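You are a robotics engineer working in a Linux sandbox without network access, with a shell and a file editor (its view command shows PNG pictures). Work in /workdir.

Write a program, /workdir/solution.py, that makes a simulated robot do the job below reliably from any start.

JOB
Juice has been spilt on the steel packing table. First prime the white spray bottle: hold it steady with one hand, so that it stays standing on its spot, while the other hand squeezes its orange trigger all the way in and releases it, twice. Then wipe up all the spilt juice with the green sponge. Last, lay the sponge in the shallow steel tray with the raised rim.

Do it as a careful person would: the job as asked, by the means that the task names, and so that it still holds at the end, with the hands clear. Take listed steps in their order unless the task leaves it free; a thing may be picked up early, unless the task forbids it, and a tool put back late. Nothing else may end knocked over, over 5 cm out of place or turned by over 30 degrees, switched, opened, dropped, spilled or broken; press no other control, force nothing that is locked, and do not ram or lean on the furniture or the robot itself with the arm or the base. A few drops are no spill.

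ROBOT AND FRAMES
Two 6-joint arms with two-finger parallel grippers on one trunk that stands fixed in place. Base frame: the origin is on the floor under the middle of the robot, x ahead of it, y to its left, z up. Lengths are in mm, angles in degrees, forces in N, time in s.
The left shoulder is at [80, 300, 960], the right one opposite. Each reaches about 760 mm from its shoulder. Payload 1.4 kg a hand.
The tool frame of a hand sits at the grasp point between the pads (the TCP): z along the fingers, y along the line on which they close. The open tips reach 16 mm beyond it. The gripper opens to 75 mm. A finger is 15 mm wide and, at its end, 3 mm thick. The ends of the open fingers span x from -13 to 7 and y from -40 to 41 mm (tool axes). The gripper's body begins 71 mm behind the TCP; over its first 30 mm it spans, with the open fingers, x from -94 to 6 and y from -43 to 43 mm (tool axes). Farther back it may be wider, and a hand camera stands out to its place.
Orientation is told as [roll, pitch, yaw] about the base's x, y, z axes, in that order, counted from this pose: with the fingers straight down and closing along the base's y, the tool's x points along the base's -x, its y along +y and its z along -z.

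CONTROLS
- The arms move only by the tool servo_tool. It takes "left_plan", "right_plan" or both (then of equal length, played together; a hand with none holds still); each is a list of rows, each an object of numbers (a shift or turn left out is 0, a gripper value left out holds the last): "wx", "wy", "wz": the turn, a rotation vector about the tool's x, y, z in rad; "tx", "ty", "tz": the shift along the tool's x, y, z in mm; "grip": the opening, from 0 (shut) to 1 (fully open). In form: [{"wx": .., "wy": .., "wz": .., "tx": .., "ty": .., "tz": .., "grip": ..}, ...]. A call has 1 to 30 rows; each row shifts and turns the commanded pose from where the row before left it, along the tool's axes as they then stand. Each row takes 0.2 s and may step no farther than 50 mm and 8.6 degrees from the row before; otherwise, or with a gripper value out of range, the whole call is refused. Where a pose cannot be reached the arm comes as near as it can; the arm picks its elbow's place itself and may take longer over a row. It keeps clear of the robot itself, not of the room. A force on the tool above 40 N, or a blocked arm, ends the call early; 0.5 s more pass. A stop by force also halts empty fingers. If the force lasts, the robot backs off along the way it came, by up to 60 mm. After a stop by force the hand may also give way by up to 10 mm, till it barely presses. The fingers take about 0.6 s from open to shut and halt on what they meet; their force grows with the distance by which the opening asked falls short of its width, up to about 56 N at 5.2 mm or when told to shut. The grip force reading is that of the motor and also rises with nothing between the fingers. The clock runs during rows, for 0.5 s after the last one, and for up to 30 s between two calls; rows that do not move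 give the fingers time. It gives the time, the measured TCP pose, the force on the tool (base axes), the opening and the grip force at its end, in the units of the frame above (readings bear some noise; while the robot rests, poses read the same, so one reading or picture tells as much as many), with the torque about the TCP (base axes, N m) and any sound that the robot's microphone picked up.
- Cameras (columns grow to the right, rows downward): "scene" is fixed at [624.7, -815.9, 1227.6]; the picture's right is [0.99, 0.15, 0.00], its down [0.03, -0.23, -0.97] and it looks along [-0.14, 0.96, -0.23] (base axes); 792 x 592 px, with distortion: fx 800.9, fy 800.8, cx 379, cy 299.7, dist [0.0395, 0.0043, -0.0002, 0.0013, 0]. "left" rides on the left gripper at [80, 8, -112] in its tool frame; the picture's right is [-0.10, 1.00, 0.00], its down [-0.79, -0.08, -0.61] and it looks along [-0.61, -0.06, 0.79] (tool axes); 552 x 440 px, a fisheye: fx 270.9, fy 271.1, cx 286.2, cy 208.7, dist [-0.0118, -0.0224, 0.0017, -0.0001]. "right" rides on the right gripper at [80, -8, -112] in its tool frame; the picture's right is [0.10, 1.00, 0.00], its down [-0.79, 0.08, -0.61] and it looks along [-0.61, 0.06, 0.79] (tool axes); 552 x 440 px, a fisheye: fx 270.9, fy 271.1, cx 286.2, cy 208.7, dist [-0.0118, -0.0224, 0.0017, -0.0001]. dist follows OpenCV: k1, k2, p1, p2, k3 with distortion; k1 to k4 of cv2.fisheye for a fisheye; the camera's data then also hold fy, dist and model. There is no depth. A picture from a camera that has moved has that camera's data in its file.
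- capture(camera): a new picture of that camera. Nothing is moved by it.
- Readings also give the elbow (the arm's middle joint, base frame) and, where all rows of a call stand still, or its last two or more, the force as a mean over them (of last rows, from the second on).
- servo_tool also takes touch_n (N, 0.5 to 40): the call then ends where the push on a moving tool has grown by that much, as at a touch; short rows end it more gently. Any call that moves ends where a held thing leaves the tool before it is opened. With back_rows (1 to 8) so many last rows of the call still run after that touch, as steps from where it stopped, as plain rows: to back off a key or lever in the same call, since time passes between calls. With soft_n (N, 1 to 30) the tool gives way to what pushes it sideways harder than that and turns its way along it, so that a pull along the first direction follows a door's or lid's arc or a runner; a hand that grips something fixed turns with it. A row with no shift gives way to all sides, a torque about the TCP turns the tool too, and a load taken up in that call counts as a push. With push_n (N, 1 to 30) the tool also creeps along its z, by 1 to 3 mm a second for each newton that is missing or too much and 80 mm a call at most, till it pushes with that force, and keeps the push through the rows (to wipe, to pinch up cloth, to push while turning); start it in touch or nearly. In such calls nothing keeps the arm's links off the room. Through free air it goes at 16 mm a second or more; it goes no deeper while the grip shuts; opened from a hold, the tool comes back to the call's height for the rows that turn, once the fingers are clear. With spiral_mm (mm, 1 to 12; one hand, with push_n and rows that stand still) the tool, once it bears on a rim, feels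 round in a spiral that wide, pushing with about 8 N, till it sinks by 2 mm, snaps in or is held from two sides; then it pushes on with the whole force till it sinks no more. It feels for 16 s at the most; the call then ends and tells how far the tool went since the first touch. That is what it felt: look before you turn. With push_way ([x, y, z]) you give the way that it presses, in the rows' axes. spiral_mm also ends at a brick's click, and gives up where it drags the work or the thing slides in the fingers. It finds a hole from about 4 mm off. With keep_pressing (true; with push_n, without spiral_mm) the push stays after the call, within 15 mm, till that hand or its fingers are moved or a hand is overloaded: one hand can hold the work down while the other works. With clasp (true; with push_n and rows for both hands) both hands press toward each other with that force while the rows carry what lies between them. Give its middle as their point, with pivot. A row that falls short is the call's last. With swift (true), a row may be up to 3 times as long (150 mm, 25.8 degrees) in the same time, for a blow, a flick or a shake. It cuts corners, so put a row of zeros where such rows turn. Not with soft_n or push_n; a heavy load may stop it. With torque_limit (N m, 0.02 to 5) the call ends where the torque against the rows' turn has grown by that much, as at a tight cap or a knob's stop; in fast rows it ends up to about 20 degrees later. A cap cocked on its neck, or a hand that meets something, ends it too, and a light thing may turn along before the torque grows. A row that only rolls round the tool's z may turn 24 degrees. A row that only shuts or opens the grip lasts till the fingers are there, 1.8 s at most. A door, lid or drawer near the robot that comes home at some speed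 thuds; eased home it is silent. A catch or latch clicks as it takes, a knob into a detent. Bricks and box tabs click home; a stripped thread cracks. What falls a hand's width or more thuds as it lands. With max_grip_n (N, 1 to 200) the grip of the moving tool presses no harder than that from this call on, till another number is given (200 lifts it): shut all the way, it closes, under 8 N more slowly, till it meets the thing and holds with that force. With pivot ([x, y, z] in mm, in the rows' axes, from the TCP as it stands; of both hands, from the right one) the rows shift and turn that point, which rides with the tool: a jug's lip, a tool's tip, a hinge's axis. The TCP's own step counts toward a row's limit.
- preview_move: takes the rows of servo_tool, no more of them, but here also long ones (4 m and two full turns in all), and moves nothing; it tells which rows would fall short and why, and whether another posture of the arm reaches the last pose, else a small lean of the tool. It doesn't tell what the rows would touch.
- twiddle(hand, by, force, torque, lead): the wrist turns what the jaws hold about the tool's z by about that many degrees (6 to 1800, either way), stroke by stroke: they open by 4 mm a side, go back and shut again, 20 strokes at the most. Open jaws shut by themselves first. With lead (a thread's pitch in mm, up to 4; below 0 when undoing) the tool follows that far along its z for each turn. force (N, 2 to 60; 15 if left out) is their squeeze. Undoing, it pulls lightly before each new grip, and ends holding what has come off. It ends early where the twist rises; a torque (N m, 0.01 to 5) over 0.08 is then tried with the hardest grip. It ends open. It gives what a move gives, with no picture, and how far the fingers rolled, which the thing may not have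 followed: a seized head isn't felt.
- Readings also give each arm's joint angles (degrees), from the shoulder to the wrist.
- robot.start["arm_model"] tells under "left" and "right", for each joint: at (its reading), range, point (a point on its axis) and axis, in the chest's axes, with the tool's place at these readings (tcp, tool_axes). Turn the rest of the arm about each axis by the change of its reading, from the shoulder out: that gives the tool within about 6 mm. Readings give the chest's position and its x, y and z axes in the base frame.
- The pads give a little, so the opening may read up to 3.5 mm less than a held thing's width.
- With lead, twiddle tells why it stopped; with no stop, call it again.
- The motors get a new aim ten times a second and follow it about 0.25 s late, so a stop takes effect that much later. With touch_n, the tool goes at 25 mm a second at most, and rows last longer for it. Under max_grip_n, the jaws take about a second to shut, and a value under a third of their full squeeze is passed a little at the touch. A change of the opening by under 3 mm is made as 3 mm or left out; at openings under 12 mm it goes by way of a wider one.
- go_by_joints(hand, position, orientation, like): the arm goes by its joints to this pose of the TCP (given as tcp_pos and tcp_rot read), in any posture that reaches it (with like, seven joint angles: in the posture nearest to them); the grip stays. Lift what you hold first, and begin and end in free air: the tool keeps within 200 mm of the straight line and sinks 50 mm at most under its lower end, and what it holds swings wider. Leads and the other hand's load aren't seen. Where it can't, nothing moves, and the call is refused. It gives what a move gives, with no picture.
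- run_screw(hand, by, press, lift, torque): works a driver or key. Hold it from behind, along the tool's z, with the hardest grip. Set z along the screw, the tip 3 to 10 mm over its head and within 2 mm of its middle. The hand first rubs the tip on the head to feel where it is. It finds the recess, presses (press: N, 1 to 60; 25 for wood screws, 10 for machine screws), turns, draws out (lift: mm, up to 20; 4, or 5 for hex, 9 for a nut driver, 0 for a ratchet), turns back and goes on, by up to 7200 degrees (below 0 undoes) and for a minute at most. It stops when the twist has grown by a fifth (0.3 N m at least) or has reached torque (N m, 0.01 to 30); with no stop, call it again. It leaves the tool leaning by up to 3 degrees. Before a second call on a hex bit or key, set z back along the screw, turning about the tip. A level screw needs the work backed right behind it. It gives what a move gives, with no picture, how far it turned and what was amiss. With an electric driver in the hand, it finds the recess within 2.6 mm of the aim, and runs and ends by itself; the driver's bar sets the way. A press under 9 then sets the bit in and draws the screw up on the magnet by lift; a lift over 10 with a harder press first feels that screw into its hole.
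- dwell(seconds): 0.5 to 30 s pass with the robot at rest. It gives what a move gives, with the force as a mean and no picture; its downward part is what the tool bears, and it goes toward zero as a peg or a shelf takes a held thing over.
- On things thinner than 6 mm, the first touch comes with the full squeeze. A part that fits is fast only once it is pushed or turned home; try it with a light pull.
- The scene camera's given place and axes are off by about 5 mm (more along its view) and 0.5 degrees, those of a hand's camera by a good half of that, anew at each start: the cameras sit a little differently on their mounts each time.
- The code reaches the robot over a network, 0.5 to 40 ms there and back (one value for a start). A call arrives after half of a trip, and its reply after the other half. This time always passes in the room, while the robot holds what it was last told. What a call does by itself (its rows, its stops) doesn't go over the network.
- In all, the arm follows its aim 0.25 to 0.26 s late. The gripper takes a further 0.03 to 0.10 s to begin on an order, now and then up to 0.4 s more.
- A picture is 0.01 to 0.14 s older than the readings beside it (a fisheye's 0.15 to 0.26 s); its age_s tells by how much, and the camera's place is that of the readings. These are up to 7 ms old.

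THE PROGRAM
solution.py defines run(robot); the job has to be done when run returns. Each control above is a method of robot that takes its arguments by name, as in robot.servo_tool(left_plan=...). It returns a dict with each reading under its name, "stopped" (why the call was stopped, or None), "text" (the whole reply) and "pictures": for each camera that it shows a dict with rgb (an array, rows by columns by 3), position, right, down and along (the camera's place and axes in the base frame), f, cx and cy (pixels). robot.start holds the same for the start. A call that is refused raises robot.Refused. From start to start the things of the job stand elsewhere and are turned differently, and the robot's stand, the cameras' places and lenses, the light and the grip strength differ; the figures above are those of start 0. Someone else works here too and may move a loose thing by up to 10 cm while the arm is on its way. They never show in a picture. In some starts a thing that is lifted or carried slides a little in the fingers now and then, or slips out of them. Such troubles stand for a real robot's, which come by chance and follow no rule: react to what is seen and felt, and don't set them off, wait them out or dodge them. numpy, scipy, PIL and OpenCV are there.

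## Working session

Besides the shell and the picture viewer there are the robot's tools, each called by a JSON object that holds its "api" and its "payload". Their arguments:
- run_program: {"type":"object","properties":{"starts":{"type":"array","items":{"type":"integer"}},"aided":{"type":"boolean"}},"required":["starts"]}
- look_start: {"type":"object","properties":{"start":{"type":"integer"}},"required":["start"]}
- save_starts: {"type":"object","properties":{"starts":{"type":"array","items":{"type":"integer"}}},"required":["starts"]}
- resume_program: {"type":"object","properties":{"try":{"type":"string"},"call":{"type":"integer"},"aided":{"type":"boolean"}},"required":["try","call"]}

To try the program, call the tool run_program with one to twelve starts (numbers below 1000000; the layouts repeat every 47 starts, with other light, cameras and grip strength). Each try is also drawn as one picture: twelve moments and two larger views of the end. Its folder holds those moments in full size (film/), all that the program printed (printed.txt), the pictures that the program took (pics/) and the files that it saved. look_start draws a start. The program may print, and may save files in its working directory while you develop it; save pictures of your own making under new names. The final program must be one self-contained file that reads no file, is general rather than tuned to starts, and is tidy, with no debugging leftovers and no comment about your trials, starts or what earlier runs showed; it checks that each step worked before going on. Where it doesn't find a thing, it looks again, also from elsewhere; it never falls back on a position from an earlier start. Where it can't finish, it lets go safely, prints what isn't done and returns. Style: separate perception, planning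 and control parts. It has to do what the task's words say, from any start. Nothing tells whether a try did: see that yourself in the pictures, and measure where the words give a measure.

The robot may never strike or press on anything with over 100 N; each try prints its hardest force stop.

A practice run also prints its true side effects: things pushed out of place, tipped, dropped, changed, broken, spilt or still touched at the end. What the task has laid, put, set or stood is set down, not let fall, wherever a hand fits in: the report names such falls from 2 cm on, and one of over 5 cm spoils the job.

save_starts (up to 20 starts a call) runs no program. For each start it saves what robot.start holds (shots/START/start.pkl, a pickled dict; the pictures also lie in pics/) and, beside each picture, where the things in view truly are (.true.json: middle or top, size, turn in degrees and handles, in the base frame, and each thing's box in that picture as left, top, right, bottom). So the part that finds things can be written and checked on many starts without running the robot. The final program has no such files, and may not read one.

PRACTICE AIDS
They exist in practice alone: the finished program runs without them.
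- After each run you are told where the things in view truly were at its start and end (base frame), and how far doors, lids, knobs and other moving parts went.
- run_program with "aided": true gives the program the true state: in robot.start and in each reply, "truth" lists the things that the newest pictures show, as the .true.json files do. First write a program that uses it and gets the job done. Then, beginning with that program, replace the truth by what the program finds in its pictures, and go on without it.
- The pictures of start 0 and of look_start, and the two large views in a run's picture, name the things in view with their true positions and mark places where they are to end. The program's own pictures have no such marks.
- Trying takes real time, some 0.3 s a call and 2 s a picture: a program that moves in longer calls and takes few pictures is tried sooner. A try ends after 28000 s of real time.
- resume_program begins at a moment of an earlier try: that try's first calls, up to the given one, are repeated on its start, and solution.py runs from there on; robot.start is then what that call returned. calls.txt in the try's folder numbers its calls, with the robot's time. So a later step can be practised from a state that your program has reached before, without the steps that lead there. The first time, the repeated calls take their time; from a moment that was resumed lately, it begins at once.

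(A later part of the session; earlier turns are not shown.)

```bash
cd /workdir && sed -n 1,420p src/g_job.py
```

```text
# =============================================================================
# THE JOB
# =============================================================================

# Poses for the left and the right hand from which to look, in the order in which they are tried.
TABLE_VIEWS = [(pose(aim(-25, 58), (370, 150, 1120)), pose(aim(10, 58), (370, -190, 1120))),
               (pose(aim(-45, 62), (340, 90, 1120)), pose(aim(30, 64), (330, -230, 1120))),
               (pose(aim(-5, 66), (310, 210, 1110)), pose(aim(-12, 50), (390, -120, 1150)))]
BOTTLE_VIEWS = [(pose(aim(-10, 22), (360, 220, 1150)), pose(aim(40, 22), (340, -100, 1150))),
                (pose(aim(-35, 26), (380, 350, 1170)), pose(aim(20, 26), (330, 0, 1190))),
                (pose(aim(-30, 15), (330, 120, 1130)), pose(aim(45, 15), (380, -230, 1130)))]
PARKED = {hand: pose(aim(0, 50), (330, SIDE[hand] * 340, 1150)) for hand in HANDS}


class Worker:
    """Looks round, and takes hold of things, moves them and lets go of them."""

    def __init__(self, robot):
        self.arms = Arms(robot)
        self.eyes, self.estimate = Eyes(self.arms), self.arms.estimate
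        self.random = np.random.default_rng(0)
        self.loads, self.ways_out, self.entries = {}, {}, {}
        self.table = None

    def scene(self):
        return Scene({name: self.estimate.place(name) for name in self.estimate.known},
                     {hand: self.estimate.offsets(hand).copy() for hand in HANDS}, self.eyes.spill)

    def travel(self, hand, tool, watched=None):
        """Takes a hand to a pose through free air, keeping an eye on a thing there over the last stretch."""
        here = self.arms.tool(hand)
        if max(gap(here, tool)) < 12:
            return
        way = find_way(self.scene(), hand, solve(hand, here)[0], solve(hand, tool)[0],
                       self.arms.balls(OTHER[hand]), self.random)
        for distance in (150, 95, 45) if watched else ():
            count = np.argmax([gap(frame, tool)[0] < distance for frame in way])
            if count:
                self.go(hand, way[:count])
                self.confirm(hand, watched, in_passing=True)
                way = way[count:]
        self.go(hand, way)

    def go(self, hand, way):
        if not self.arms.follow(hand, way):
            raise Setback(f"the {hand} hand was stopped on its way")

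    def look_from(self, tools):
        for hand, tool in zip(HANDS, tools):
            with suppress(Setback):
                self.travel(hand, tool)
        return [self.eyes.look(hand) for hand in HANDS]

    def survey(self, names, vantages):
        """Looks from one pair of poses after the other until all the named things are found."""
        for tools in vantages:
            views = self.look_from(tools)
            if "sealer" in self.estimate.known:
                for view in views:
                    self.eyes.track("sealer", view)
            else:
                self.eyes.find("sealer", views)
            names = [name for name in names if not self.eyes.find(name, views)]
            if not names:
                return views
        raise Setback("not found: " + ", ".join(names))

    def look_round(self):
        for hand in HANDS:
            tool = self.arms.tool(hand)
            if tool[2, 3] < TABLE_Z + 100:
                self.arms.follow(hand, [pose(aim(bearing(-tool[:3, 0]), 85), (*tool[:2, 3], TABLE_Z + 115))])
        self.survey(["sponge", "tray", "spill"], TABLE_VIEWS)
        self.table = self.eyes.table()

    def confirm(self, hand, name, in_passing=False):
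        """Makes sure with a hand's camera that a thing still stands where it was seen.
        In passing, the thing may be out of view."""
        expected = self.estimate.place(name)
        if not self.eyes.refresh(name, [self.eyes.look(hand)]) and not in_passing:
            raise Setback(f"the {name} is not where it was")
        if max(gap(expected, self.estimate.place(name))) > (20 if in_passing else 12):
            raise Setback(f"the {name} has moved")

    def close_in(self, hand, name, stages, entry=FULL_OPENING, leeway=6.0):
        """Takes the hand, opened to entry, through poses in a thing's frame, looking at the thing at each."""
        if OTHER[hand] not in self.loads:
            self.travel(OTHER[hand], PARKED[OTHER[hand]])
        self.travel(hand, self.estimate.place(name) @ stages[0], name if name == "bottle" else None)
        self.confirm(hand, name)
        self.ways_out[hand], self.entries[hand] = self.estimate.place(name) @ stages[0], entry
        self.arms.open_to(hand, entry)
        for stage in stages[1:]:
            self.arms.settle(hand, self.estimate.place(name) @ stage, leeway)
            self.confirm(hand, name)
            self.line_up(hand, name, stage, leeway)

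    def line_up(self, hand, name, stage, leeway=6.0):
        if not self.arms.settle(hand, self.estimate.place(name) @ stage, leeway):
            raise Setback(f"the {hand} hand did not get to the {name}")

    def load_pose(self, load):
        return self.arms.tool(load.hand) @ inverse(load.grasp)

    def check_hold(self, load):
        if self.arms.grip_force(load.hand) < 2.5 or self.arms.opening(load.hand) < load.opening - 12:
            raise Setback(f"the {load.name} is not in the hand")

    def set_down(self, load):
        """Lowers a load until it rests on something. A bottle that has slipped may still hang on the fingers
        by its head; if it has left them, the soft arm has sprung up and must get away without coming down on it."""
        arms, hand = self.arms, load.hand
        arms.read()
        if arms.holds(hand) or (load.name == "bottle" and not arms.is_shut(hand)):
            arms.relax(hand, self.load_pose(load)[2, 3] - TABLE_Z)
            TRUTH("lowered " + load.name, hand)
        if arms.is_shut(hand):
            way_out = self.ways_out.pop(hand)
            arms.follow(hand, [shift(z=max(arms.tool(hand)[2, 3] + 10 - way_out[2, 3], 0)) @ way_out], 12)
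            TRUTH("escaped " + load.name, hand)
        else:
            self.estimate.move(load.name, self.load_pose(load), 5)
            arms.open_to(hand, load.opening + 10)

    def let_go(self, hand):
        """Sets down what the hand holds, opens the hand and backs away."""
        if hand in self.loads:
            self.set_down(self.loads.pop(hand))
        if hand in self.ways_out:
            self.arms.open_to(hand, self.entries[hand])
            self.arms.follow(hand, [self.ways_out.pop(hand)], 12)
        self.arms.open_to(hand, FULL_OPENING)

    def attempt(self, title, step):
        """Tries a step until it works, letting go after each setback; tells whether it did."""
        for _ in range(8):
            try:
                step()
                return True
            except (Setback, self.arms.robot.Refused) as setback:
                print(f"{title}: {setback}")
                LOG("SETBACK", title, setback)
                for hand in sorted(HANDS, key=self.loads.__contains__):
                    self.let_go(hand)
        return False


class Primer:
    """Primes the bottle with both hands."""

    HOLD_FORCE, CARRY_FORCE, SQUEEZE_FORCE = 20, 45, 45

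    def __init__(self, worker):
        self.worker, self.arms, self.estimate = worker, worker.arms, worker.estimate
        self.spot, self.squeezes = None, 0

    def close_in(self, hand, grasp):
        stages = grasp.tool @ shift(z=[-STANDOFF, -45, -24, -12, 0])
        on_body = grasp.tool[2, 3] < NECK_HEIGHT - 30
        self.worker.close_in(hand, "bottle", stages, grasp.entry, 11.0 if on_body else 6.0)

    def take_hold(self, hand, hold, force):
        self.close_in(hand, hold)
        bottle = self.estimate.place("bottle")
        if self.spot is None:
            self.spot = bottle
        self.arms.grip(hand, hold.width + 12)
        if abs(self.arms.grip(hand, 0, force) - hold.width) > 10:
            raise Setback("the hand has not closed on the bottle")
        LOG("hold", hold.width, self.arms.opening(hand), self.arms.grip_force(hand))
        self.estimate.move("bottle", bottle @ hold.tool @ inverse(squared(hold.tool)), 4)
        self.worker.confirm(hand, "bottle")
        grasp = inverse(self.estimate.place("bottle")) @ self.arms.tool(hand)
        self.worker.loads[hand] = Load("bottle", hand, grasp, self.arms.opening(hand))
        return self.worker.loads[hand]

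    def take_weight(self, load, frame):
        """Pulls upward until the soft arm bears the bottle and has it nearly as high as frame."""
        goal = frame @ load.grasp
        for _ in range(22):
            lack = goal[2, 3] - self.arms.tool(load.hand)[2, 3]
            if lack < 6:
                return
            self.arms.follow(load.hand, [shift(z=12 - lack) @ goal], 7)
            self.worker.check_hold(load)
        raise Setback("the bottle does not come off the table")

    def check_slide(self, load):
        eyes = self.worker.eyes
        slide = slide_in_hand(eyes.look(load.hand), self.arms.tool(load.hand), load.grasp, eyes.screens("bottle"))
        LOG("slide", slide, self.worker.load_pose(load)[2, 3] - TABLE_Z, self.arms.readings[load.hand + "_ft_force"])
        if slide > 9:
            raise Setback("the bottle has slid in the fingers")

    def move_bottle(self, goal):
        """Turns the standing bottle to goal or, if that is elsewhere, takes it there barely off the table."""
        worker, arms = self.worker, self.arms
        hand, hold = plan_carry(worker.scene(), goal)
        LOG("carry", hand, DESC(hold.tool), difference(goal, self.estimate.place("bottle"))[[0, 1, 5]] * [1, 1, 57])
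        lift = carry_height(self.estimate.place("bottle"), goal)
        load = self.take_hold(hand, hold, self.CARRY_FORCE)
        start = self.estimate.place("bottle")
        way = find_carry(worker.scene(), load, start, goal if lift else pose(goal[:3, :3], start[:3, 3]), lift)
        arms.follow(hand, [shift(z=12) @ arms.tool(hand)], 7)
        for last, frame in zip(way[:1] + way, way):
            self.take_weight(load, last)
            higher = np.clip(worker.load_pose(load)[2, 3] - frame[2, 3], 0, 5)
            arms.settle(hand, shift(z=higher) @ frame @ load.grasp)
            self.estimate.move("bottle", worker.load_pose(load), 1.5)
            worker.ways_out[hand] = self.estimate.place("bottle") @ load.grasp @ shift(z=-STANDOFF)
            worker.check_hold(load)
            TRUTH("way %s est %s sealer %s" % tuple(np.round(np.r_[f[:3, 3], bearing(f[:3, 0])], 1) for f in (frame, worker.load_pose(load), self.estimate.place("sealer"))), "scene") if frame is way[-1] or frame is way[0] else None
            if lift:
                self.check_slide(load)
            if gap(worker.load_pose(load), frame)[0] > 30:
                raise Setback("the bottle does not follow its way")
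        worker.let_go(hand)
        TRUTH("released", hand)

    def squeeze(self, hand, grasp):
        """One squeeze and release. The hand follows the trigger, so that the finger behind the neck stays put."""
        arms, start = self.arms, self.arms.tool(hand)
        backward = -start[:3, 1] * np.sign(grasp.tool[0, 1])

        def step(travel, opening):
            tool = arms.by_wrist(hand, start[:3, 3] + backward * travel / 2)
            arms.servo(hand, [self.estimate.reading(hand, tool)], [opening], max_grip_n=self.SQUEEZE_FORCE)

        for travel in np.linspace(0, TRIGGER_STROKE, 4):
            step(travel, grasp.width - 1 - travel)
        width = arms.grip(hand, 0, self.SQUEEZE_FORCE)
        LOG("squeezed", grasp.width, width, arms.grip_force(hand))
        TRUTH("squeezed", hand)
        for travel in np.linspace(TRIGGER_STROKE, 0, 3)[1:]:
            step(travel, grasp.width - travel)
        arms.grip(hand, FULL_OPENING)
        if not 2 * COLLAR_RADIUS + 4 < width < grasp.width - TRIGGER_STROKE + 3:
            raise Setback("the trigger has not gone all the way in")
        self.squeezes += 1

    def find_bottle(self):
        """Finds the bottle and, if it is far off, has a closer look at it with the hand on its side."""
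        worker = self.worker
        views = worker.survey(["bottle"], BOTTLE_VIEWS)
        foot = self.estimate.place("bottle")[:3, 3]
        if min(math.dist(view.eye[:2], foot[:2]) for view in views) > 480:
            hand = HANDS[int(foot[1] < 0)]
            axes = aim(bearing(foot[:2] - (TURRET_X, SIDE[hand] * TURRET_Y)), 10)
            with suppress(Setback):
                worker.travel(hand, pose(axes, foot + 230 * UP) @ shift(z=-170))
                views[HANDS.index(hand)] = worker.eyes.look(hand)
                worker.eyes.find("bottle", views)
        return self.estimate.place("bottle")

    def prepare(self):
        """Finds the bottle and sees to it that both hands can get at it; returns the plan for them."""
        for _ in range(4):
            here = self.find_bottle()
            plan = plan_priming(self.worker.scene(), here if self.spot is None else self.spot, self.worker.random)
            LOG("plan", plan.cost, plan.holder, DESC(plan.hold.tool), "|", DESC(plan.squeeze.tool))
            if np.allclose(plan.stand, here):
                return plan
            away, turned = gap(plan.stand, here)
            print(f"The two hands cannot both get at the bottle as it stands; for the priming it is "
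                  f"moved by {away:.0f} mm and turned by {turned:.0f} degrees.")
            self.move_bottle(plan.stand)
        raise Setback("the bottle will not stand where both hands can get at it")

    def prime(self):
        worker = self.worker
        if self.squeezes == 2:
            return
        plan = self.prepare()
        load, hand = self.take_hold(plan.holder, plan.hold, self.HOLD_FORCE), OTHER[plan.holder]
        worker.travel(hand, self.estimate.place("bottle") @ plan.squeeze.tool @ shift(z=-STANDOFF))
        worker.confirm(hand, "bottle")
        grasp = plan_squeeze(worker.scene(), hand, plan.squeeze, self.arms.balls(load.hand))
        LOG("squeeze", DESC(grasp.tool))
        self.close_in(hand, grasp)
        while self.squeezes < 2:
            worker.check_hold(load)
            worker.line_up(hand, "bottle", grasp.tool)
            self.squeeze(hand, grasp)
            self.estimate.move("bottle", self.estimate.place("bottle"), 2)
            worker.confirm(hand, "bottle")
        worker.let_go(hand)
        worker.travel(hand, PARKED[hand])
        worker.let_go(load.hand)

    def put_back(self):
        """Sees to it that the bottle is left standing as it was found."""
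        if self.spot is None:
            return
        goal = self.spot
        for _ in range(3):
            here = self.find_bottle()
            LOG("astray", *gap(here, self.spot))
            if max(gap(here, self.spot)) < max(ON_SPOT, max(gap(goal, self.spot)) + 8):
                return
            goal = plan_return(self.worker.scene(), self.spot)
            self.move_bottle(goal)
        raise Setback("the bottle will not go back on its spot")


class Wiper:
    """Wipes up the spill and puts the sponge away."""

    OVER_TABLE, OVER_RIM, PRESS = 17.0, TRAY_SIZE[2] + 13, 12.0

    def __init__(self, worker):
        self.worker, self.arms, self.estimate = worker, worker.arms, worker.estimate
        self.warned = False

    def take_sponge(self, load):
        LOG("sponge grasp", load.hand, load.grasp[:3, 2:].T.ravel())
        self.worker.close_in(load.hand, "sponge", shift(z=[70, 36, 0]) @ load.grasp, leeway=9.0)
        self.arms.grip(load.hand, load.opening)
        LOG("sponge held", self.arms.opening(load.hand), self.arms.grip_force(load.hand))
        self.worker.loads[load.hand] = load
        self.worker.check_hold(load)

    def guide(self, load, frames, step):
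        """Takes the sponge through poses. Its giving way in the fingers may end a move as if it were lost."""
        for _ in range(8):
            through = self.arms.follow(load.hand, [frame @ load.grasp for frame in frames], step)
            tool = self.arms.tool(load.hand)
            self.worker.ways_out[load.hand] = shift(z=TABLE_Z + 95 - tool[2, 3]) @ tool
            self.worker.check_hold(load)
            if through:
                return
            if "left the tool" not in self.arms.readings["text"]:
                break
            frames = frames[np.argmin([sum(gap(frame, self.worker.load_pose(load))) for frame in frames]):]
        raise Setback("the sponge was stopped on its way")

    def carry(self, load, start, goal, height):
        """Lifts the sponge to height and takes it over goal."""
        path = find_carry(self.worker.scene(), load, start, goal, height)
        self.guide(load, path[:1], 10)
        self.arms.settle(load.hand, path[0] @ load.grasp)
        self.guide(load, path[1:], 15)
        self.arms.settle(load.hand, path[-1] @ load.grasp)

    def lower(self, load, goal):
        self.guide(load, [shift(z=-2) @ goal], 5)

    def wipe_once(self, wet):
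        worker, use = self.worker, partial(plan_strokes, wet)
        height = self.OVER_RIM if self.in_tray() else self.OVER_TABLE
        load = plan_sponge_grasp(worker.scene(), use, height)
        self.take_sponge(load)
        strokes = poses_for(use, worker.scene(), load)
        rest, = poses_for(partial(plan_rest, worker.table), worker.scene(), load)
        self.carry(load, self.estimate.place("sponge"), strokes[0], height)
        self.lower(load, strokes[0])
        self.guide(load, [shift(z=-self.PRESS) @ worker.load_pose(load)], 6)
        sunk = shift(z=worker.load_pose(load)[2, 3] - TABLE_Z)
        LOG("pressed", sunk[2, 3], self.arms.readings[load.hand + "_ft_force"], len(strokes))
        self.guide(load, [sunk @ frame for frame in strokes + strokes[::-1]], 10)
        LOG("wiped", worker.load_pose(load)[:3, 3] - strokes[0][:3, 3], self.arms.readings[load.hand + "_ft_force"], self.arms.grip_force(load.hand))
        self.arms.relax(load.hand)
        self.carry(load, strokes[0], rest, self.OVER_TABLE)
        self.lower(load, rest)
        worker.let_go(load.hand)

    def look_over(self):
        """Finds sponge and tray anew, and the bottle if it shows."""
        views = self.worker.survey(["sponge", "tray"], TABLE_VIEWS)
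        self.worker.eyes.refresh("bottle", views)
        return views

    def inspect(self):
        """The points where juice shows, and those of the spill that are hidden."""
        views, others = self.look_over(), TABLE_VIEWS[1:]
        while self.in_tray() and others and len(self.worker.eyes.juice(views)[1]):
            views += self.worker.look_from(others.pop(0))
        return self.worker.eyes.juice(views)

    def wipe(self):
        wet, hidden = self.inspect()
        if len(wet):
            self.wipe_once(np.vstack([wet, hidden]))
            if len(self.inspect()[0]):
                raise Setback("some juice is left")

    def in_tray(self):
        corners = apply(inverse(self.estimate.place("tray")) @ self.estimate.place("sponge"), SPONGE[0].corners)
        return (np.abs(corners[:, :2]) < TRAY_SIZE[:2] / 2 - 10).all()

    def tray_seems_moved(self, hand):
        """Looks at the tray with a hand that is free."""
        position = TABLE_VIEWS[0][HANDS.index(hand)][:3, 3]
        with suppress(Setback):
            self.worker.travel(hand, pose(aim(bearing(self.estimate.place("tray")[:3, 3] - position), 56), position))
        return self.worker.eyes.tray_seems_moved(self.worker.eyes.look(hand))

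    def put_away(self):
        """Lays the sponge in the tray; if no hand gets from the one to the other, it is brought nearer."""
        worker, use = self.worker, plan_laying
        self.look_over()
        if self.in_tray():
            return
        try:
            load = plan_sponge_grasp(worker.scene(), use, self.OVER_RIM)
        except Setback:
            use = partial(plan_rest, worker.table)
            load = plan_sponge_grasp(worker.scene(), use, self.OVER_RIM)
        self.take_sponge(load)
        start, goal = self.estimate.place("sponge"), poses_for(use, worker.scene(), load)[0]
        self.carry(load, start, goal, self.OVER_RIM)
        if not self.warned and self.tray_seems_moved(OTHER[load.hand]):
            print("The tray seems to have moved; the sponge is put back for a clear look at it.")
            self.carry(load, goal, start, self.OVER_RIM)
            self.warned, goal = True, start
        self.lower(load, goal)
        worker.let_go(load.hand)
        self.look_over()
        if not self.in_tray():
```

```bash
cd /workdir && sed -n 420,440p src/g_job.py && cat src/f_control.py && cat dev/t70.py && ls runs | tail -8
```

```text
        if not self.in_tray():
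            raise Setback("the sponge does not lie in the tray")


def run(robot):
    worker = Worker(robot)
    primer, wiper = Primer(worker), Wiper(worker)
    finding, priming = "finding the things", "priming the bottle"
    steps = [(finding, worker.look_round, None),
             (priming, primer.prime, finding),
             ("leaving the bottle on its spot", primer.put_back, None),
             ("wiping up the juice", wiper.wipe, priming),
             ("laying the sponge in the tray", wiper.put_away, priming)]
    undone = []
    # The resting sponge may hide some juice, so the last two steps are gone over again once it is away.
    for title, step, prerequisite in steps + steps[-2:]:
        if title not in undone and (prerequisite in undone or not worker.attempt(title, step)):
            undone.append(title)
    print("Not done: " + ", ".join(undone) if undone else "Done.")


# =============================================================================
# CONTROL
# =============================================================================

class Arms:
    """Moves the hands to true poses, going by the readings and the estimate of their errors."""

    # How far each joint's aim has to lead before the joint overcomes its friction.
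    SLACK = np.radians([0.15, 0.7, 0.45, 0.35, 0.2, 0.15])
    # The elbow is never aimed quite straight, from where it might fold the wrong way.
    LEAST_ELBOW = FOREARM_CRANK + math.radians(11)

    def __init__(self, robot):
        self.robot, self.readings, self.estimate = robot, dict(robot.start), Estimate()
        self.aim, self.lead = {}, {}
        for hand in HANDS:
            self.start_over(hand)

    def start_over(self, hand):
        """At the start and after a stop, the motors aim at the pose that they read."""
        self.aim[hand], self.lead[hand] = solve(hand, self.read_pose(hand))[0], np.zeros(6)

    def read(self):
        self.readings.update(self.robot.dwell(seconds=0.5))

    def joints(self, hand):
        return np.radians(np.delete(self.readings[hand + "_joint angles"], 2))

    def read_pose(self, hand):
        rotation = Rotation.from_euler("xyz", self.readings[hand + "_tcp_rot"], degrees=True).as_matrix()
        return pose(rotation @ FINGERS_DOWN, self.readings[hand + "_tcp_pos"])

    def tool(self, hand):
        return self.estimate.tool(hand, self.joints(hand))

    def opening(self, hand):
        return self.readings[hand + "_width"]

    def grip_force(self, hand):
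        return self.readings[hand + "_finger_force"]

    def is_shut(self, hand):
        return self.opening(hand) <= 12

    def holds(self, hand):
        return self.grip_force(hand) > 2.5 and not self.is_shut(hand)

    def balls(self, hand):
        joints = self.joints(hand) + self.estimate.offsets(hand)
        centres, radii = arm_balls(hand, joints, self.opening(hand))
        return apply(self.tool(hand) @ inverse(forward(hand, joints)[0]), centres), radii

    def strain(self, hand):
        """How far the aim has run ahead of joints that are laden or blocked."""
        return self.aim[hand] - self.lead[hand] - self.joints(hand)

    def servo(self, hand, path, openings=None, **options):
        """Steps through rows of joint readings, taking up the slack; tells whether it got to the last."""
        joints, lead, slack = self.joints(hand), self.lead[hand], self.SLACK.copy()
        slack[1] *= np.linalg.norm(self.tool(hand)[:2, 3] - (TURRET_X, SIDE[hand] * TURRET_Y)) / 650
        aims, strain = [self.aim[hand]], self.strain(hand)
        for before, after in zip([joints, *path], path):
            lead = np.clip(lead + 3 * (after - before), -slack, slack)
            ahead = after + lead + strain
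            ahead += max(self.LEAST_ELBOW - ahead[2], 0) * np.array([0, -0.49, 1, -0.51, 0, 0])
            aims.append(np.clip(ahead, JOINT_LOW, JOINT_HIGH))
        poses = forward(hand, aims)[0]
        rows = [dict(zip(("tx", "ty", "tz", "wx", "wy", "wz"), difference(inverse(before) @ after, pose()).tolist()))
                for before, after in zip(poses, poses[1:])]
        for row, opening in zip(rows, [] if openings is None else openings):
            row["grip"] = float(np.clip(opening / FULL_OPENING, 0, 1))
        for first in range(0, len(rows), 30):
            reply = self.robot.servo_tool(**{hand + "_plan": rows[first:first + 30]}, **options)
            self.readings.update(reply)
            if reply["stopped"] or "out of reach" in reply["text"]:
                LOG("servo stop", hand, reply["stopped"], [l for l in reply["text"].split("\n") if "reach" in l])
                self.start_over(hand)
                return False
        self.aim[hand], self.lead[hand] = aims[-1], lead
        return True

    def follow(self, hand, tools, step=24.0):
        """Moves along true poses by step mm a row at most, and comes to rest; tells whether nothing stopped it."""
        corners = np.array([self.joints(hand)] + [self.estimate.reading(hand, tool) for tool in tools])
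        poses = forward(hand, corners)[0]
        rows = np.r_[0, np.cumsum([np.max(np.divide(gap(*pair), (step, step / 5))) + 1e-6
                                   for pair in zip(poses, poses[1:])])]
        marks = np.interp(np.linspace(0, rows[-1], math.ceil(rows[-1]) + 1)[1:-1], rows, range(len(rows)))
        path = [solve(hand, between(poses[int(mark)], poses[int(mark) + 1], mark % 1))[0] for mark in marks]
        return self.servo(hand, path + [corners[-1]] * 2)

    def by_wrist(self, hand, point):
        """The pose nearest to a point that the wrist, which sticks the least, gets to alone."""
        here = self.tool(hand)
        joints = solve(hand, here)[0]
        rate = slope(lambda q: forward(hand, q)[0][:3, 3], joints)[:, 3:5]
        change = np.r_[0, 0, 0, np.linalg.lstsq(rate, point - here[:3, 3], rcond=None)[0], 0]
        return forward(hand, joints + change)[0] @ inverse(forward(hand, joints)[0]) @ here

    def settle(self, hand, tool, leeway=6.0):
        """Moves straight to a true pose and makes up for what the soft joints fall short, an empty
        hand's last millimetres by the wrist. Tells whether it got there, within leeway or, laden, 14 mm."""
        laden, moved, made_up = self.holds(hand), True, 0.0
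        for tolerance in np.linspace(1, 2, 8):
            here = self.tool(hand)
            error = (inverse(here) @ tool)[:3, 3]
            depth, aside = abs(error[2]), math.hypot(*error[:2])
            if max(depth / 2.2, aside / (3 if laden else 10), gap(here, tool)[1] / 3.5) > tolerance:
                target = tool
            elif aside > tolerance and not laden:
                target = self.by_wrist(hand, tool[:3, 3])
            else:
                break
            moved = self.follow(hand, [target], 10)
            made_up += gap(self.tool(hand), tool)[0]
            if not moved or made_up > 50:
                break
        arrived = moved and gap(self.tool(hand), tool)[0] < (14 if laden else leeway)
        if not arrived and not laden:
            self.relax(hand)
        return arrived

    def relax(self, hand, down=0.0):
        """Takes the strain off an arm, and lowers its hand by down."""
        self.follow(hand, [shift(z=-down) @ self.estimate.tool(hand, self.joints(hand) - self.strain(hand))], 6)

    def grip(self, hand, opening, force=200):
        self.servo(hand, [self.joints(hand)] * 2, [opening] * 2, max_grip_n=force)
        return self.opening(hand)

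    def open_to(self, hand, opening):
        if abs(self.opening(hand) - opening) > 3:
            self.grip(hand, opening)
from lib import *
V=views('040_start344');ims=[]
for v in V:
    if v.call in (25,37,48):
        scr=[(p,v.places['sealer']) for p in SEALER]
        s=fit_near(v,BOTTLE,v.places['bottle'],scr)
        print(v.call,s.share(least=50),s.share(WHITE_PARTS,70),s.share(ORANGE_PARTS,18))
        ims.append(fitsz(draw(v,[(BOTTLE,s.frame),(SEALER[-1:],v.places['sealer'])],sc=3),600,900))
save(tile(ims,3))
040_start156
040_start330
040_start344
040_start351
040_start48
040_start62
040_start69
040_start89
```

```bash
cd /workdir && cat src/e_plan.py
```

```text
# =============================================================================
# PLANNING
# =============================================================================

PROHIBITIVE, HANDLING = 100.0, 8.0
STANDOFF = 85.0
ON_SPOT = 17.0
LANE_WIDTH = 45.0
SPONGE_GRIP = 33.0
VIA_LOW, VIA_HIGH = np.radians([-40, -25, 30, -75, 15, -100]), np.radians([60, 90, 150, 78, 165, 100])


class Setback(Exception):
    """A step cannot go on as things stand."""


class Field:
    """The distance from some parts, tabulated."""

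    MARGIN = 80.0

    def __init__(self, parts, step):
        corners = np.vstack([part.corners for part in parts])
        self.low, self.step = corners.min(0) - self.MARGIN, step
        inside = np.zeros(((corners.max(0) + self.MARGIN - self.low) / step).astype(int), bool)
        for part in parts:
            first, last = ((limit - self.low) // step for limit in (part.corners.min(0), part.corners.max(0)))
            cells = lattice(*map(np.arange, first, last + 2))
            for face in part.faces:
                cells = cells[(self.low + cells * step) @ face[:3] + face[3] < 0.4 * step]
            inside[tuple(cells.astype(int).T)] = True
        self.table = np.float32(ndimage.distance_transform_edt(~inside) * step)

    def __call__(self, frame, points):
        cells = (apply(inverse(frame), points) - self.low) / self.step
        near = ((cells > 0) & (cells < np.array(self.table.shape) - 1)).all(-1)
        distance = np.full(near.shape, self.MARGIN)
        distance[near] = ndimage.map_coordinates(self.table, cells[near].T, order=1)
        return distance


@lru_cache(maxsize=None)
def field(name):
    return Field(*{"bottle": (BOTTLE, 2.0), "head": (BOTTLE[3:5], 2.0), "trigger": (TRIGGER, 2.0),
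                   "sponge": (SPONGE, 3.0), "sealer": (SEALER + SEALER_LINK, 3.0), "tray": (TRAY, 4.0)}[name])


def shortfall(value, least, ample):
    """A cost that grows from 0 at an ample value to 3 at the least, and is prohibitive below that."""
    lack = np.maximum(ample - value, 0) / (ample - least)
    return np.where(lack <= 1, 3 * lack ** 2, PROHIBITIVE + 10 * lack)


def ball_gap(first, second):
    """The least distance between two sets of balls, each a pair of centres (..., n, 3) and radii."""
    (a, radii_a), (b, radii_b) = first, second
    a, b = (np.broadcast_to(c, np.broadcast_shapes(a.shape[:-2], b.shape[:-2], (1,)) + c.shape[-2:]) for c in (a, b))
    return np.array([(cdist(*pair) - radii_a[:, None] - radii_b).min() for pair in zip(a, b)])


def clear_of(name, balls, which=slice(None)):
    """How far some of the balls, given in a thing's frame, stay from it."""
    return (field(name)(pose(), balls[0][..., which, :]) - balls[1][which]).min(-1)


Load = namedtuple("Load", "name hand grasp opening")


class Scene:
    """The things on the table, the spill and the arms' joint offsets, as the planners take them."""

    def __init__(self, places, offsets, spill):
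        self.places, self.offsets, self.spill = places, offsets, spill

    def without(self, name):
        return Scene({key: frame for key, frame in self.places.items() if key != name}, self.offsets, self.spill)

    def reach(self, hand, tools):
        """Joints for the poses, and a cost of their nearness to the arm's limits."""
        joints, spare, room = solve(hand, tools, self.offsets[hand])
        return joints, shortfall(spare, 4, 20) + shortfall(room, 2, 12)

    def clearance(self, balls, above_table=slice(None)):
        """How far sets of balls stay from the things, and some of them from the table."""
        centres, radii = balls
        distance = np.full(centres.shape[:-1], Field.MARGIN)
        distance[..., above_table] = centres[..., above_table, 2] - TABLE_Z
        for name, frame in self.places.items():
            distance = np.minimum(distance, field(name)(frame, centres))
        return (distance - radii).min(-1)

    def arm_cost(self, hand, tools, opening):
        joints, cost = self.reach(hand, tools)
        return cost + shortfall(self.clearance(arm_balls(hand, joints, opening), BEHIND_FINGERS), 8, 25)

    def thing_cost(self, name, frames):
        return shortfall(self.without(name).clearance((apply(frames, SKIN[name]), 0), slice(0)), 5, 18)

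    def load_cost(self, load, frames):
        """The cost of holding a load at each of the frames."""
        return (self.without(load.name).arm_cost(load.hand, frames @ load.grasp, load.opening)
                + self.thing_cost(load.name, frames))

    def from_spill(self, frames):
        return cdist(frames[:, :2, 3], self.spill[::5, :2]).min(1, initial=math.inf)


# ----- grasps on the bottle, in its frame -----

Grasps = namedtuple("Grasps", "tool width entry cost")


def some(grasps, which):
    return Grasps(*(values[which] for values in grasps))


def entry_cost(tools, opening):
    """A cost of how near the open hand comes to the bottle on its way in."""
    sweep = [hand_balls(tools @ shift(z=-back), opening) for back in (0, 10, 25)]
    return (shortfall(clear_of("bottle", sweep[0], BEHIND_FINGERS), 7, 16)
            + shortfall(np.min([clear_of("bottle", balls, FINGERS) for balls in sweep], 0), 3, 7))


def overlap(tools, points):
    """How far the fingers' faces reach over the best covered of the points."""
    x, _, z = np.moveaxis((points - tools[:, None, :3, 3]) @ tools[:, :3, :3], -1, 0)
    return np.min([5 - x, FINGER_TIP - z, 0.69 * x - 0.72 * z + 12.3, 0.83 * x - 0.56 * z + 15], 0).max(1)


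@lru_cache(maxsize=None)
def squeeze_grasps():
    """Pinches across trigger and neck, each attitude at the height and depth that suit it best."""
    side, skew, dip, roll = lattice((-1, 1), range(-21, 22, 7), range(-24, 25, 8), (0, 6, 12)).T
    axes = aim(90 * side + skew, dip, -side * roll)
    across = axes[:, :, 1] * np.sign(axes[:, :1, 1])
    front = across @ TRIGGER_KNEE + 7 * np.abs(across[:, 1])
    back = np.minimum(207 * across[:, 2] - COLLAR_RADIUS, 192 * across[:, 2] - NECK_RADIUS)
    tools, costs = [], []
    for height, depth in lattice(range(194, 211, 2), range(-8, 5, 3)):
        middle = np.array([15.0, 0.0, height])
        tool = pose(axes, middle + across * ((front + back) / 2 - across @ middle)[:, None]) @ shift(z=depth)
        squeezed = hand_balls(shift(*-TRIGGER_STROKE / 2 * across.T) @ tool, front - back - TRIGGER_STROKE)
        headroom = [clear_of("head", balls, FINGERS) for balls in (hand_balls(tool, FULL_OPENING), squeezed)]
        tools.append(tool)
        costs.append(entry_cost(tool, FULL_OPENING) + shortfall(np.min(headroom, 0), 3, 9)
                     + shortfall(overlap(tool, lattice((42,), (0,), range(210, 225, 2))), 1, 8)
                     + shortfall(overlap(tool, lattice((-15,), (0,), range(188, 223, 2))), 4, 9))
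    best = np.argmin(costs, 0), np.arange(len(axes))
    cost = np.array(costs)[best] + (skew / 11) ** 2 + (dip / 30) ** 2 + (roll / 18) ** 2
    return some(Grasps(np.array(tools)[best], front - back, np.full(len(cost), FULL_OPENING), cost), cost < PROHIBITIVE)


def bottle_grasps(azimuths, dips, heights):
    """Grasps on the body, shoulder, neck or head; at a depth of 1 the bottle's axis is between the pads."""
    azimuth, dip, level, depth = lattice(azimuths, dips, range(len(heights)), (0.15, 0.3, 0.5, 0.75, 1.0)).T
    height = np.take(heights, level.astype(int))
    on_head = height == HEAD_HEIGHT
    sections = [HEAD_SECTION if z == HEAD_HEIGHT else bottle_section(z - 6, len(HEAD_SECTION)) for z in heights]
    rim = np.array(sections)[level.astype(int)] @ (1, 1j, 0) * np.exp(-1j * np.radians(azimuth))[:, None]
    nearest = rim.real.min(1)
    tips = 14 + (1 - depth) * nearest
    rows, slip, contacts = np.arange(len(rim)), 0, []
    for side in (-1, 1):
        index = np.where(rim.real < tips[:, None] - 3, side * rim.imag, -np.inf).argmax(1)
        contacts.append((rim[rows, index], np.roll(rim, -1, 1)[rows, index] - rim[rows, index - 1]))
    (first, _), (second, _) = contacts
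    skew = np.degrees(np.abs(np.angle((second - first) / 1j)))
    for contact, tangent in contacts:
        slant = np.degrees(np.abs(np.arcsin(np.cos(np.angle(tangent / (second - first))))))
        slip = np.maximum(slip, slant * (contact.real > tips - 8) * ~on_head)
    skew = np.where(on_head, 1.4 * np.abs(wrap(azimuth, 180)), skew)
    middle = (tips + 0.5j * (first + second).imag) * np.exp(1j * np.radians(azimuth))
    tool = pose(aim(azimuth, dip), stacked(middle.real, middle.imag, height - dip / 8)) @ shift(z=-FINGER_TIP)
    width = np.where(on_head, np.ptp(HEAD_SECTION[:, 1]), (second - first).imag)
    shut, entry = hand_balls(tool, width), np.where(height == NECK_HEIGHT, 2 * COLLAR_RADIUS + 13, FULL_OPENING)
    spare = np.minimum(clear_of("trigger", shut, FINGERS), np.where(on_head, math.inf, clear_of("head", shut, FINGERS)))
    cost = (3 * shortfall(-skew, -29, 0) + shortfall(-slip, -22, -4) + shortfall(tips - nearest, 10, 30) + on_head
            + (dip / 60) ** 2 + entry_cost(tool, entry) + shortfall(spare, 4, 9))
    return some(Grasps(tool, width, entry, cost), cost < PROHIBITIVE)


@lru_cache(maxsize=None)
def hold_grasps():
    """Firm grasps anywhere on the bottle."""
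    heights = (60, 90, 105, 120, 135, 150, 165, NECK_HEIGHT, HEAD_HEIGHT)
    grasps = bottle_grasps(range(-180, 180, 10), range(-24, 61, 12), heights)
    return some(grasps, grasps.cost < 3)


@lru_cache(maxsize=None)
def carry_grasps():
    """Grasps on the neck or head, since the tapering shoulder would slip from the fingers."""
    return bottle_grasps(range(-180, 180, 5), (-24, -20, -16, -12, 0, 12, 24, 36), (NECK_HEIGHT, HEAD_HEIGHT))


def squared(tools):
    """Grasps as they are once the jaws have shut, which turn the flat head square to themselves."""
    on_head = tools[..., 2, 3] > (NECK_HEIGHT + HEAD_HEIGHT) / 2
    skew = on_head * wrap(np.degrees(np.arctan2(tools[..., 1, 2], tools[..., 0, 2])), 180)
    return pose((upright(0, 0, 0, -skew) @ tools)[..., :3, :3], tools[..., :3, 3] * stacked(1, ~on_head, 1))


def approach_cost(scene, hand, bottle, grasps, limit=PROHIBITIVE):
    """The cost of bringing the open hand to each of the grasps on a bottle that stands so; those that
    are over the limit for their reach alone are not looked into."""
    tools = bottle @ grasps.tool
    cost = scene.reach(hand, tools)[1]
    near = grasps.cost + cost < limit
    if near.any():
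        cost[near] = np.max([scene.without("bottle").arm_cost(hand, tools[near] @ shift(z=-back), FULL_OPENING)
                             for back in (0, 30, STANDOFF)], 0)
    return grasps.cost + cost


def crowding_cost(holder_balls, hand, tools, least=10):
    """A cost of how near a hand comes to the holding arm on its way in to each of the poses."""
    postures = [solve(hand, tools @ shift(z=-back))[0] for back in (0, 30, 70)]
    gaps = [ball_gap(holder_balls, arm_balls(hand, joints, FULL_OPENING)) for joints in postures]
    return 1.5 * shortfall(np.min(gaps, 0), least, 26)


Priming = namedtuple("Priming", "cost stand holder hold squeeze", defaults=[None] * 4)


def plan_roles(scene, stand, limit, random):
    """The best hold for one hand and squeeze for the other with the bottle at stand, if under limit."""
    best, firm = Priming(limit), hold_grasps()
    for holder, squeezer in OTHER.items():
        roles = ((holder, firm), (squeezer, squeeze_grasps()))
        bounds = [approach_cost(scene, hand, stand, pool, 0).min() for hand, pool in roles]
        if sum(bounds) >= best.cost:
            continue
        pairs = np.add.outer(*(approach_cost(scene, hand, stand, pool, best.cost - bound)
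                               for (hand, pool), bound in zip(roles, bounds[::-1])))
        cheap = np.argwhere(pairs < best.cost)
        if len(cheap):
            holds, squeezes = cheap[np.argsort(pairs[tuple(cheap.T)] + 2 * np.log(random.random(len(cheap))))[:600]].T
            hold, squeeze = some(firm, holds), some(squeeze_grasps(), squeezes)
            balls = arm_balls(holder, solve(holder, stand @ hold.tool)[0], hold.width)
            cost = pairs[holds, squeezes] + crowding_cost(balls, squeezer, stand @ squeeze.tool)
            if cost.min() < best.cost:
                best = Priming(cost.min(), stand, holder, some(hold, cost.argmin()), some(squeeze, cost.argmin()))
    return best


def departure_cost(spot, stands):
    """A cost of the bottle's being turned on its spot, and a much higher one of its being off it."""
    turned, _, _, away = np.moveaxis(np.linalg.norm(stands - spot, axis=-2), -1, 0)
    return 2 * turned + np.interp(away, (0, 10, 43, 53, 300), (0, 1, 9, 24, 40))


def other_stands(scene, spot, x, y, yaws):
    """Poses of the bottle round its spot and where it now stands, with their costs, the cheapest first."""
    here = scene.places["bottle"]
    places = np.vstack([here[:3, 3], spot[:3, 3] + lattice(x, y, (0,))])
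    stands = pose((spot @ upright(0, 0, 0, yaws))[:, None, :3, :3], places).reshape(-1, 4, 4)
    cost = (departure_cost(spot, stands) + [carry_height(here, stand) / 5 for stand in stands]
            + scene.thing_cost("bottle", stands) + shortfall(scene.from_spill(stands), 45, 60))
    return [(cost[index], stands[index]) for index in np.argsort(cost) if cost[index] < PROHIBITIVE]


def plan_priming(scene, spot, random):
    """How to prime the bottle as it stands. Only if the two hands cannot both get at it well is it
    turned on its spot first, and only if that will not do either is it brought within their reach."""
    here = scene.places["bottle"]
    best = plan_roles(scene, here, 12, random)
    best = best if best.holder else plan_roles(scene, here, 25, random)
    least = best.cost + departure_cost(spot, here) - HANDLING if best.holder else PROHIBITIVE
    nearer = -np.r_[0:50:8, 60:220:20]
    patience = 40
    for cost, stand in other_stands(scene, spot, nearer, np.sign(spot[1, 3]) * nearer, range(-90, 91, 15)):
        if cost + 2 >= least or not patience:
            break
        plan = plan_roles(scene, stand, min(least - cost, 12), random)
        if plan.holder and max(gap(stand, here)) > 7:
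            patience -= 1
            with suppress(Setback):
                plan_carry(scene, stand)
                best, least = plan, plan.cost + cost
    if not best.holder:
        raise Setback("no way was found for both hands to get at the bottle")
    return best


def plan_squeeze(scene, hand, planned, holder_balls):
    """A squeeze near the planned one that suits where the bottle and the holding hand turn out to be."""
    bottle, pool = scene.places["bottle"], squeeze_grasps()
    cost = (approach_cost(scene, hand, bottle, pool) + crowding_cost(holder_balls, hand, bottle @ pool.tool, 7)
            + np.linalg.norm((pool.tool - planned.tool)[:, :3, :3], axis=(1, 2)))
    if cost.min() >= PROHIBITIVE:
        raise Setback("the second hand cannot get at the trigger")
    return some(pool, cost.argmin())


def carry_height(start, goal):
    return 17.0 if gap(start, goal)[0] > 4 else 0.0


def plan_carry(scene, goal):
    """A hand and a grasp with which the bottle can be taken to goal."""
    start, pool = scene.places["bottle"], carry_grasps()
    height, held = carry_height(start, goal), pool._replace(tool=squared(pool.tool))
    costs = np.array([approach_cost(scene, hand, start, pool) + approach_cost(scene, hand, goal, held)
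                      for hand in HANDS])
    off_axis = np.linalg.norm(pool.tool[:, :2, 3], axis=1)
    costs += off_axis / 3
    while costs.min() < PROHIBITIVE:
        which, index = np.unravel_index(costs.argmin(), costs.shape)
        load = Load("bottle", HANDS[which], held.tool[index], held.width[index])
        with suppress(Setback):
            find_carry(scene, load, start @ pool.tool[index] @ inverse(load.grasp), goal, height)
            return load.hand, some(pool, index)
        alike = pool.tool[:, :3, 2] @ pool.tool[index, :3, 2] > 0.92
        costs[which, alike & (off_axis < off_axis[index] + 3)] = PROHIBITIVE
    raise Setback("no hand can take the bottle there")


def plan_return(scene, spot):
    """The pose nearest to the bottle's spot that it can be taken to."""
    steps = (-24, -18, -12, -8, -4, 0, 4, 8, 12, 18, 24)
    for _, stand in other_stands(scene, spot, steps, steps, range(-12, 13, 6)):
        with suppress(Setback):
            if gap(stand, spot)[0] < 26 and plan_carry(scene, stand):
                return stand
    raise Setback("no hand can take the bottle back")


# ----- the sponge -----

def put_cost(scene, load, frames):
    """The cost of lowering a load to each of the frames and letting go, or of taking it from there."""
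    opened = load._replace(opening=FULL_OPENING)
    return np.max([scene.load_cost(opened, shift(z=height) @ frames) for height in (0, 35, 70)], 0)


def cheapest(cost, frames):
    return cost.min(initial=PROHIBITIVE), list(frames[np.argsort(cost)[:1]])


def headings(hand, point):
    """Yaws of the sponge that a hand may manage at a point."""
    return bearing(point[:2] - (TURRET_X, SIDE[hand] * TURRET_Y)) + np.arange(-60, 61, 10)


def plan_strokes(wet, scene, load):
    """The cost of taking the sponge sideways over the wet points, lane by lane, and its poses on the way.
    Lanes are cut short where something is in the way; each point should get well under the sponge."""
    choices = [(PROHIBITIVE, [])]
    for yaw, aside in lattice(headings(load.hand, wet.mean(0)), (-20, 0, 20)):
        frame = upright(*wet.mean(0), yaw)
        spots = apply(inverse(frame), wet[::1 + len(wet) // 500])[:, :2]
        (near, right), (far, left) = spots.min(0) - (8, 16), spots.max(0) + (8, 16)
        borders = np.linspace(near, far, math.ceil((far - near) / LANE_WIDTH) + 1)
        path, costs = [], []
        for index, lane in enumerate((borders[1:] + borders[:-1]) / 2 + aside):
            stops = stacked(lane, np.linspace(right, left, 19)[::(-1) ** index])
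            cost = scene.load_cost(load, frame @ shift(*stops.T))
            runs = ndimage.label(cost < PROHIBITIVE)[0]
            if runs.any():
                longest = runs == np.bincount(runs)[1:].argmax() + 1
                path += list(stops[longest])
                costs += list(cost[longest])
        if path:
            cover = (SPONGE_SIZE[:2] / 2 - np.abs(spots[:, None] - path)).min(2).max(1)
            missed = (np.clip(24 - cover.min(), 0, 30) / 5) ** 2 + 40 * np.mean(cover < 8)
            choices.append((np.mean(costs) + abs(aside) / 10 + missed, list(frame @ shift(*np.transpose(path)))))
    return min(choices, key=lambda choice: choice[0])


def plan_laying(scene, load):
    """The cost of laying the sponge in the tray, and the pose for it there."""
    tray = scene.places["tray"]
    x, y, yaw = lattice(np.arange(-30, 31, 10), np.arange(-20, 21, 10), headings(load.hand, tray[:3, 3])).T
    frames = tray @ upright(x, y, TRAY_FLOOR, yaw - bearing(tray[:3, 0]))
    cost = put_cost(scene, load, frames) + (x ** 2 + y ** 2) / 15 ** 2
    return cheapest(cost, frames)


def sponge_grasp(end, dip, back):
    """A grasp across the sponge, with the fingertips well above the table."""
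    axes = aim(0, dip)
    return upright(0, 0, 0, end) @ pose(axes, (-back, 0, 8 - (axes @ (5, 0, FINGER_TIP))[2]))


def plan_rest(table, scene, load):
    """The cost of putting the sponge aside, and a pose for it on the table's known part (a hull), if
    possible one that is off the spill and from which a hand can take it to the tray."""
    middle = scene.spill.mean(0)
    x, y, yaw = lattice(*[middle[axis] + np.arange(-160, 161, 20) for axis in (0, 1)], headings(load.hand, middle)).T
    frames = upright(x, y, TABLE_Z, yaw)
    inside, away = -(stacked(x, y, 1) @ table.equations.T).max(1), scene.from_spill(frames)
    cost = shortfall(inside, 20, 40) + np.interp(away, (0, 60, 65, 80, 200), (30, 18, 5, 2.5, 6.5))
    frames, cost = frames[cost < PROHIBITIVE], cost[cost < PROHIBITIVE]
    cost += put_cost(scene, load, frames)
    frames, cost = frames[cost < PROHIBITIVE], cost[cost < PROHIBITIVE]
    onward = np.full(len(frames), 40.0)
    for next_load in (Load("sponge", hand, sponge_grasp(0, 45, 3), SPONGE_GRIP) for hand in HANDS):
        onward = np.minimum(onward, plan_laying(scene, next_load)[0] + put_cost(scene, next_load, frames))
    return cheapest(cost + onward, frames)


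def poses_for(use, scene, load):
    """The sponge's poses for a use, which is one of the planners above."""
    cost, frames = use(scene, load)
    if cost >= PROHIBITIVE:
        raise Setback("there is no room for the sponge")
    return frames


def plan_sponge_grasp(scene, use, height):
    """The hand and grasp that serve best for taking the sponge, carrying it at height and using it."""
    start, choices = scene.places["sponge"], []
    for hand in HANDS:
        for end, dip, back in lattice((0, 180), (41, 45, 50, 57, 65), (3, 13, 23)):
            load = Load("sponge", hand, sponge_grasp(end, dip, back), SPONGE_GRIP)
            tools = shift(z=[0, 35, 70]) @ start @ load.grasp
            cost = scene.without("sponge").arm_cost(hand, tools, FULL_OPENING).max()
            if cost < PROHIBITIVE:
                more, frames = use(scene, load)
                choices.append((cost + more + (back / 12) ** 2 + ((dip - 60) / 15) ** 2, load, frames))
    for cost, load, frames in sorted(choices, key=lambda choice: choice[0]):
        with suppress(Setback):
            if cost < PROHIBITIVE and find_carry(scene, load, start, frames[0], height):
                return load
    raise Setback("no hand can take the sponge to where it is needed")


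# ----- ways through free air -----

def find_way(scene, hand, start, goal, other_arm, random):
    """Tool poses that lead from the joints start to the joints goal, clear of all."""
    def margin(joints):
        balls = arm_balls(hand, joints, FULL_OPENING)
        return np.minimum(scene.clearance(balls), ball_gap(balls, other_arm))

    def leg(first, second):
        return np.linspace(first, second, 2 + int(np.abs(second - first).max() / math.radians(2.5)))[1:]

    def passable(joints):
        away = cdist(forward(hand, joints)[0][:, :3, 3], forward(hand, ends)[0][:, :3, 3])
        return (margin(joints) > np.minimum(28, (at_ends - 3 + 0.08 * away).min(1))).all()

    ends = np.array([start, goal])
    at_ends = margin(ends)
    for attempt in range(400 if at_ends[1] > 4 else 0):
        detour = random.normal(0, 1, (2, 6)) * math.radians(1.5 * math.sqrt(attempt))
        stops = np.linspace(start, goal, 4)[1:3] + detour * 0.5 + detour[::-1] * 0.5 * (attempt % 2)
        stops = [start, *np.clip(stops, np.minimum(VIA_LOW, ends.min(0)), np.maximum(VIA_HIGH, ends.max(0))), goal]
        joints = np.vstack([leg(*pair) for pair in zip(stops, stops[1:])])
        if passable(joints[::5]) and passable(joints):
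            return list(forward(hand, joints)[0])
    raise Setback(f"the {hand} hand has no clear way")


def find_carry(scene, load, start, goal, height):
    """Poses of a load that lead from start to goal at a height above the table, clear of all."""
    yaw = bearing(start[:3, 0])
    ends = np.array([(*start[:2, 3], yaw), (*goal[:2, 3], yaw + bearing((inverse(start) @ goal)[:3, 0]))])
    line = np.linspace(*ends, 2 + int(np.linalg.norm(ends[1] - ends[0]) / 12))
    around = lattice(*map(np.arange, ends.min(0) - (75, 75, 45), ends.max(0) + (80, 80, 50), [15] * 3))
    for stations in (line, np.vstack([line, around])):
        frames = upright(*stations.T[:2], TABLE_Z + height, stations[:, 2])
        cost = scene.reach(load.hand, frames @ load.grasp)[1]
        cost[cost < PROHIBITIVE] = scene.load_cost(load, frames[cost < PROHIBITIVE])
        cost[[0, len(line) - 1]] = np.minimum(cost[[0, len(line) - 1]], 6)
        if cost.max() < cost[[0, len(line) - 1]].max() + 1 and stations is line:
            return list(frames)
    free = np.flatnonzero(cost < PROHIBITIVE)
    first, second = free[cKDTree(stations[free]).query_pairs(27, output_type="ndarray").T]
    effort = (1 + np.linalg.norm(stations[first] - stations[second], axis=1)) * (1 + cost[first] + cost[second])
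    total, before = dijkstra(csr_matrix((effort, (first, second)), (len(cost),) * 2), False, 0, True)
    way = [len(line) - 1]
    if np.isinf(total[way[0]]):
        raise Setback(f"there is no clear way for the {load.name}")
    while way[0]:
        way.insert(0, before[way[0]])
    return list(frames[way])
```

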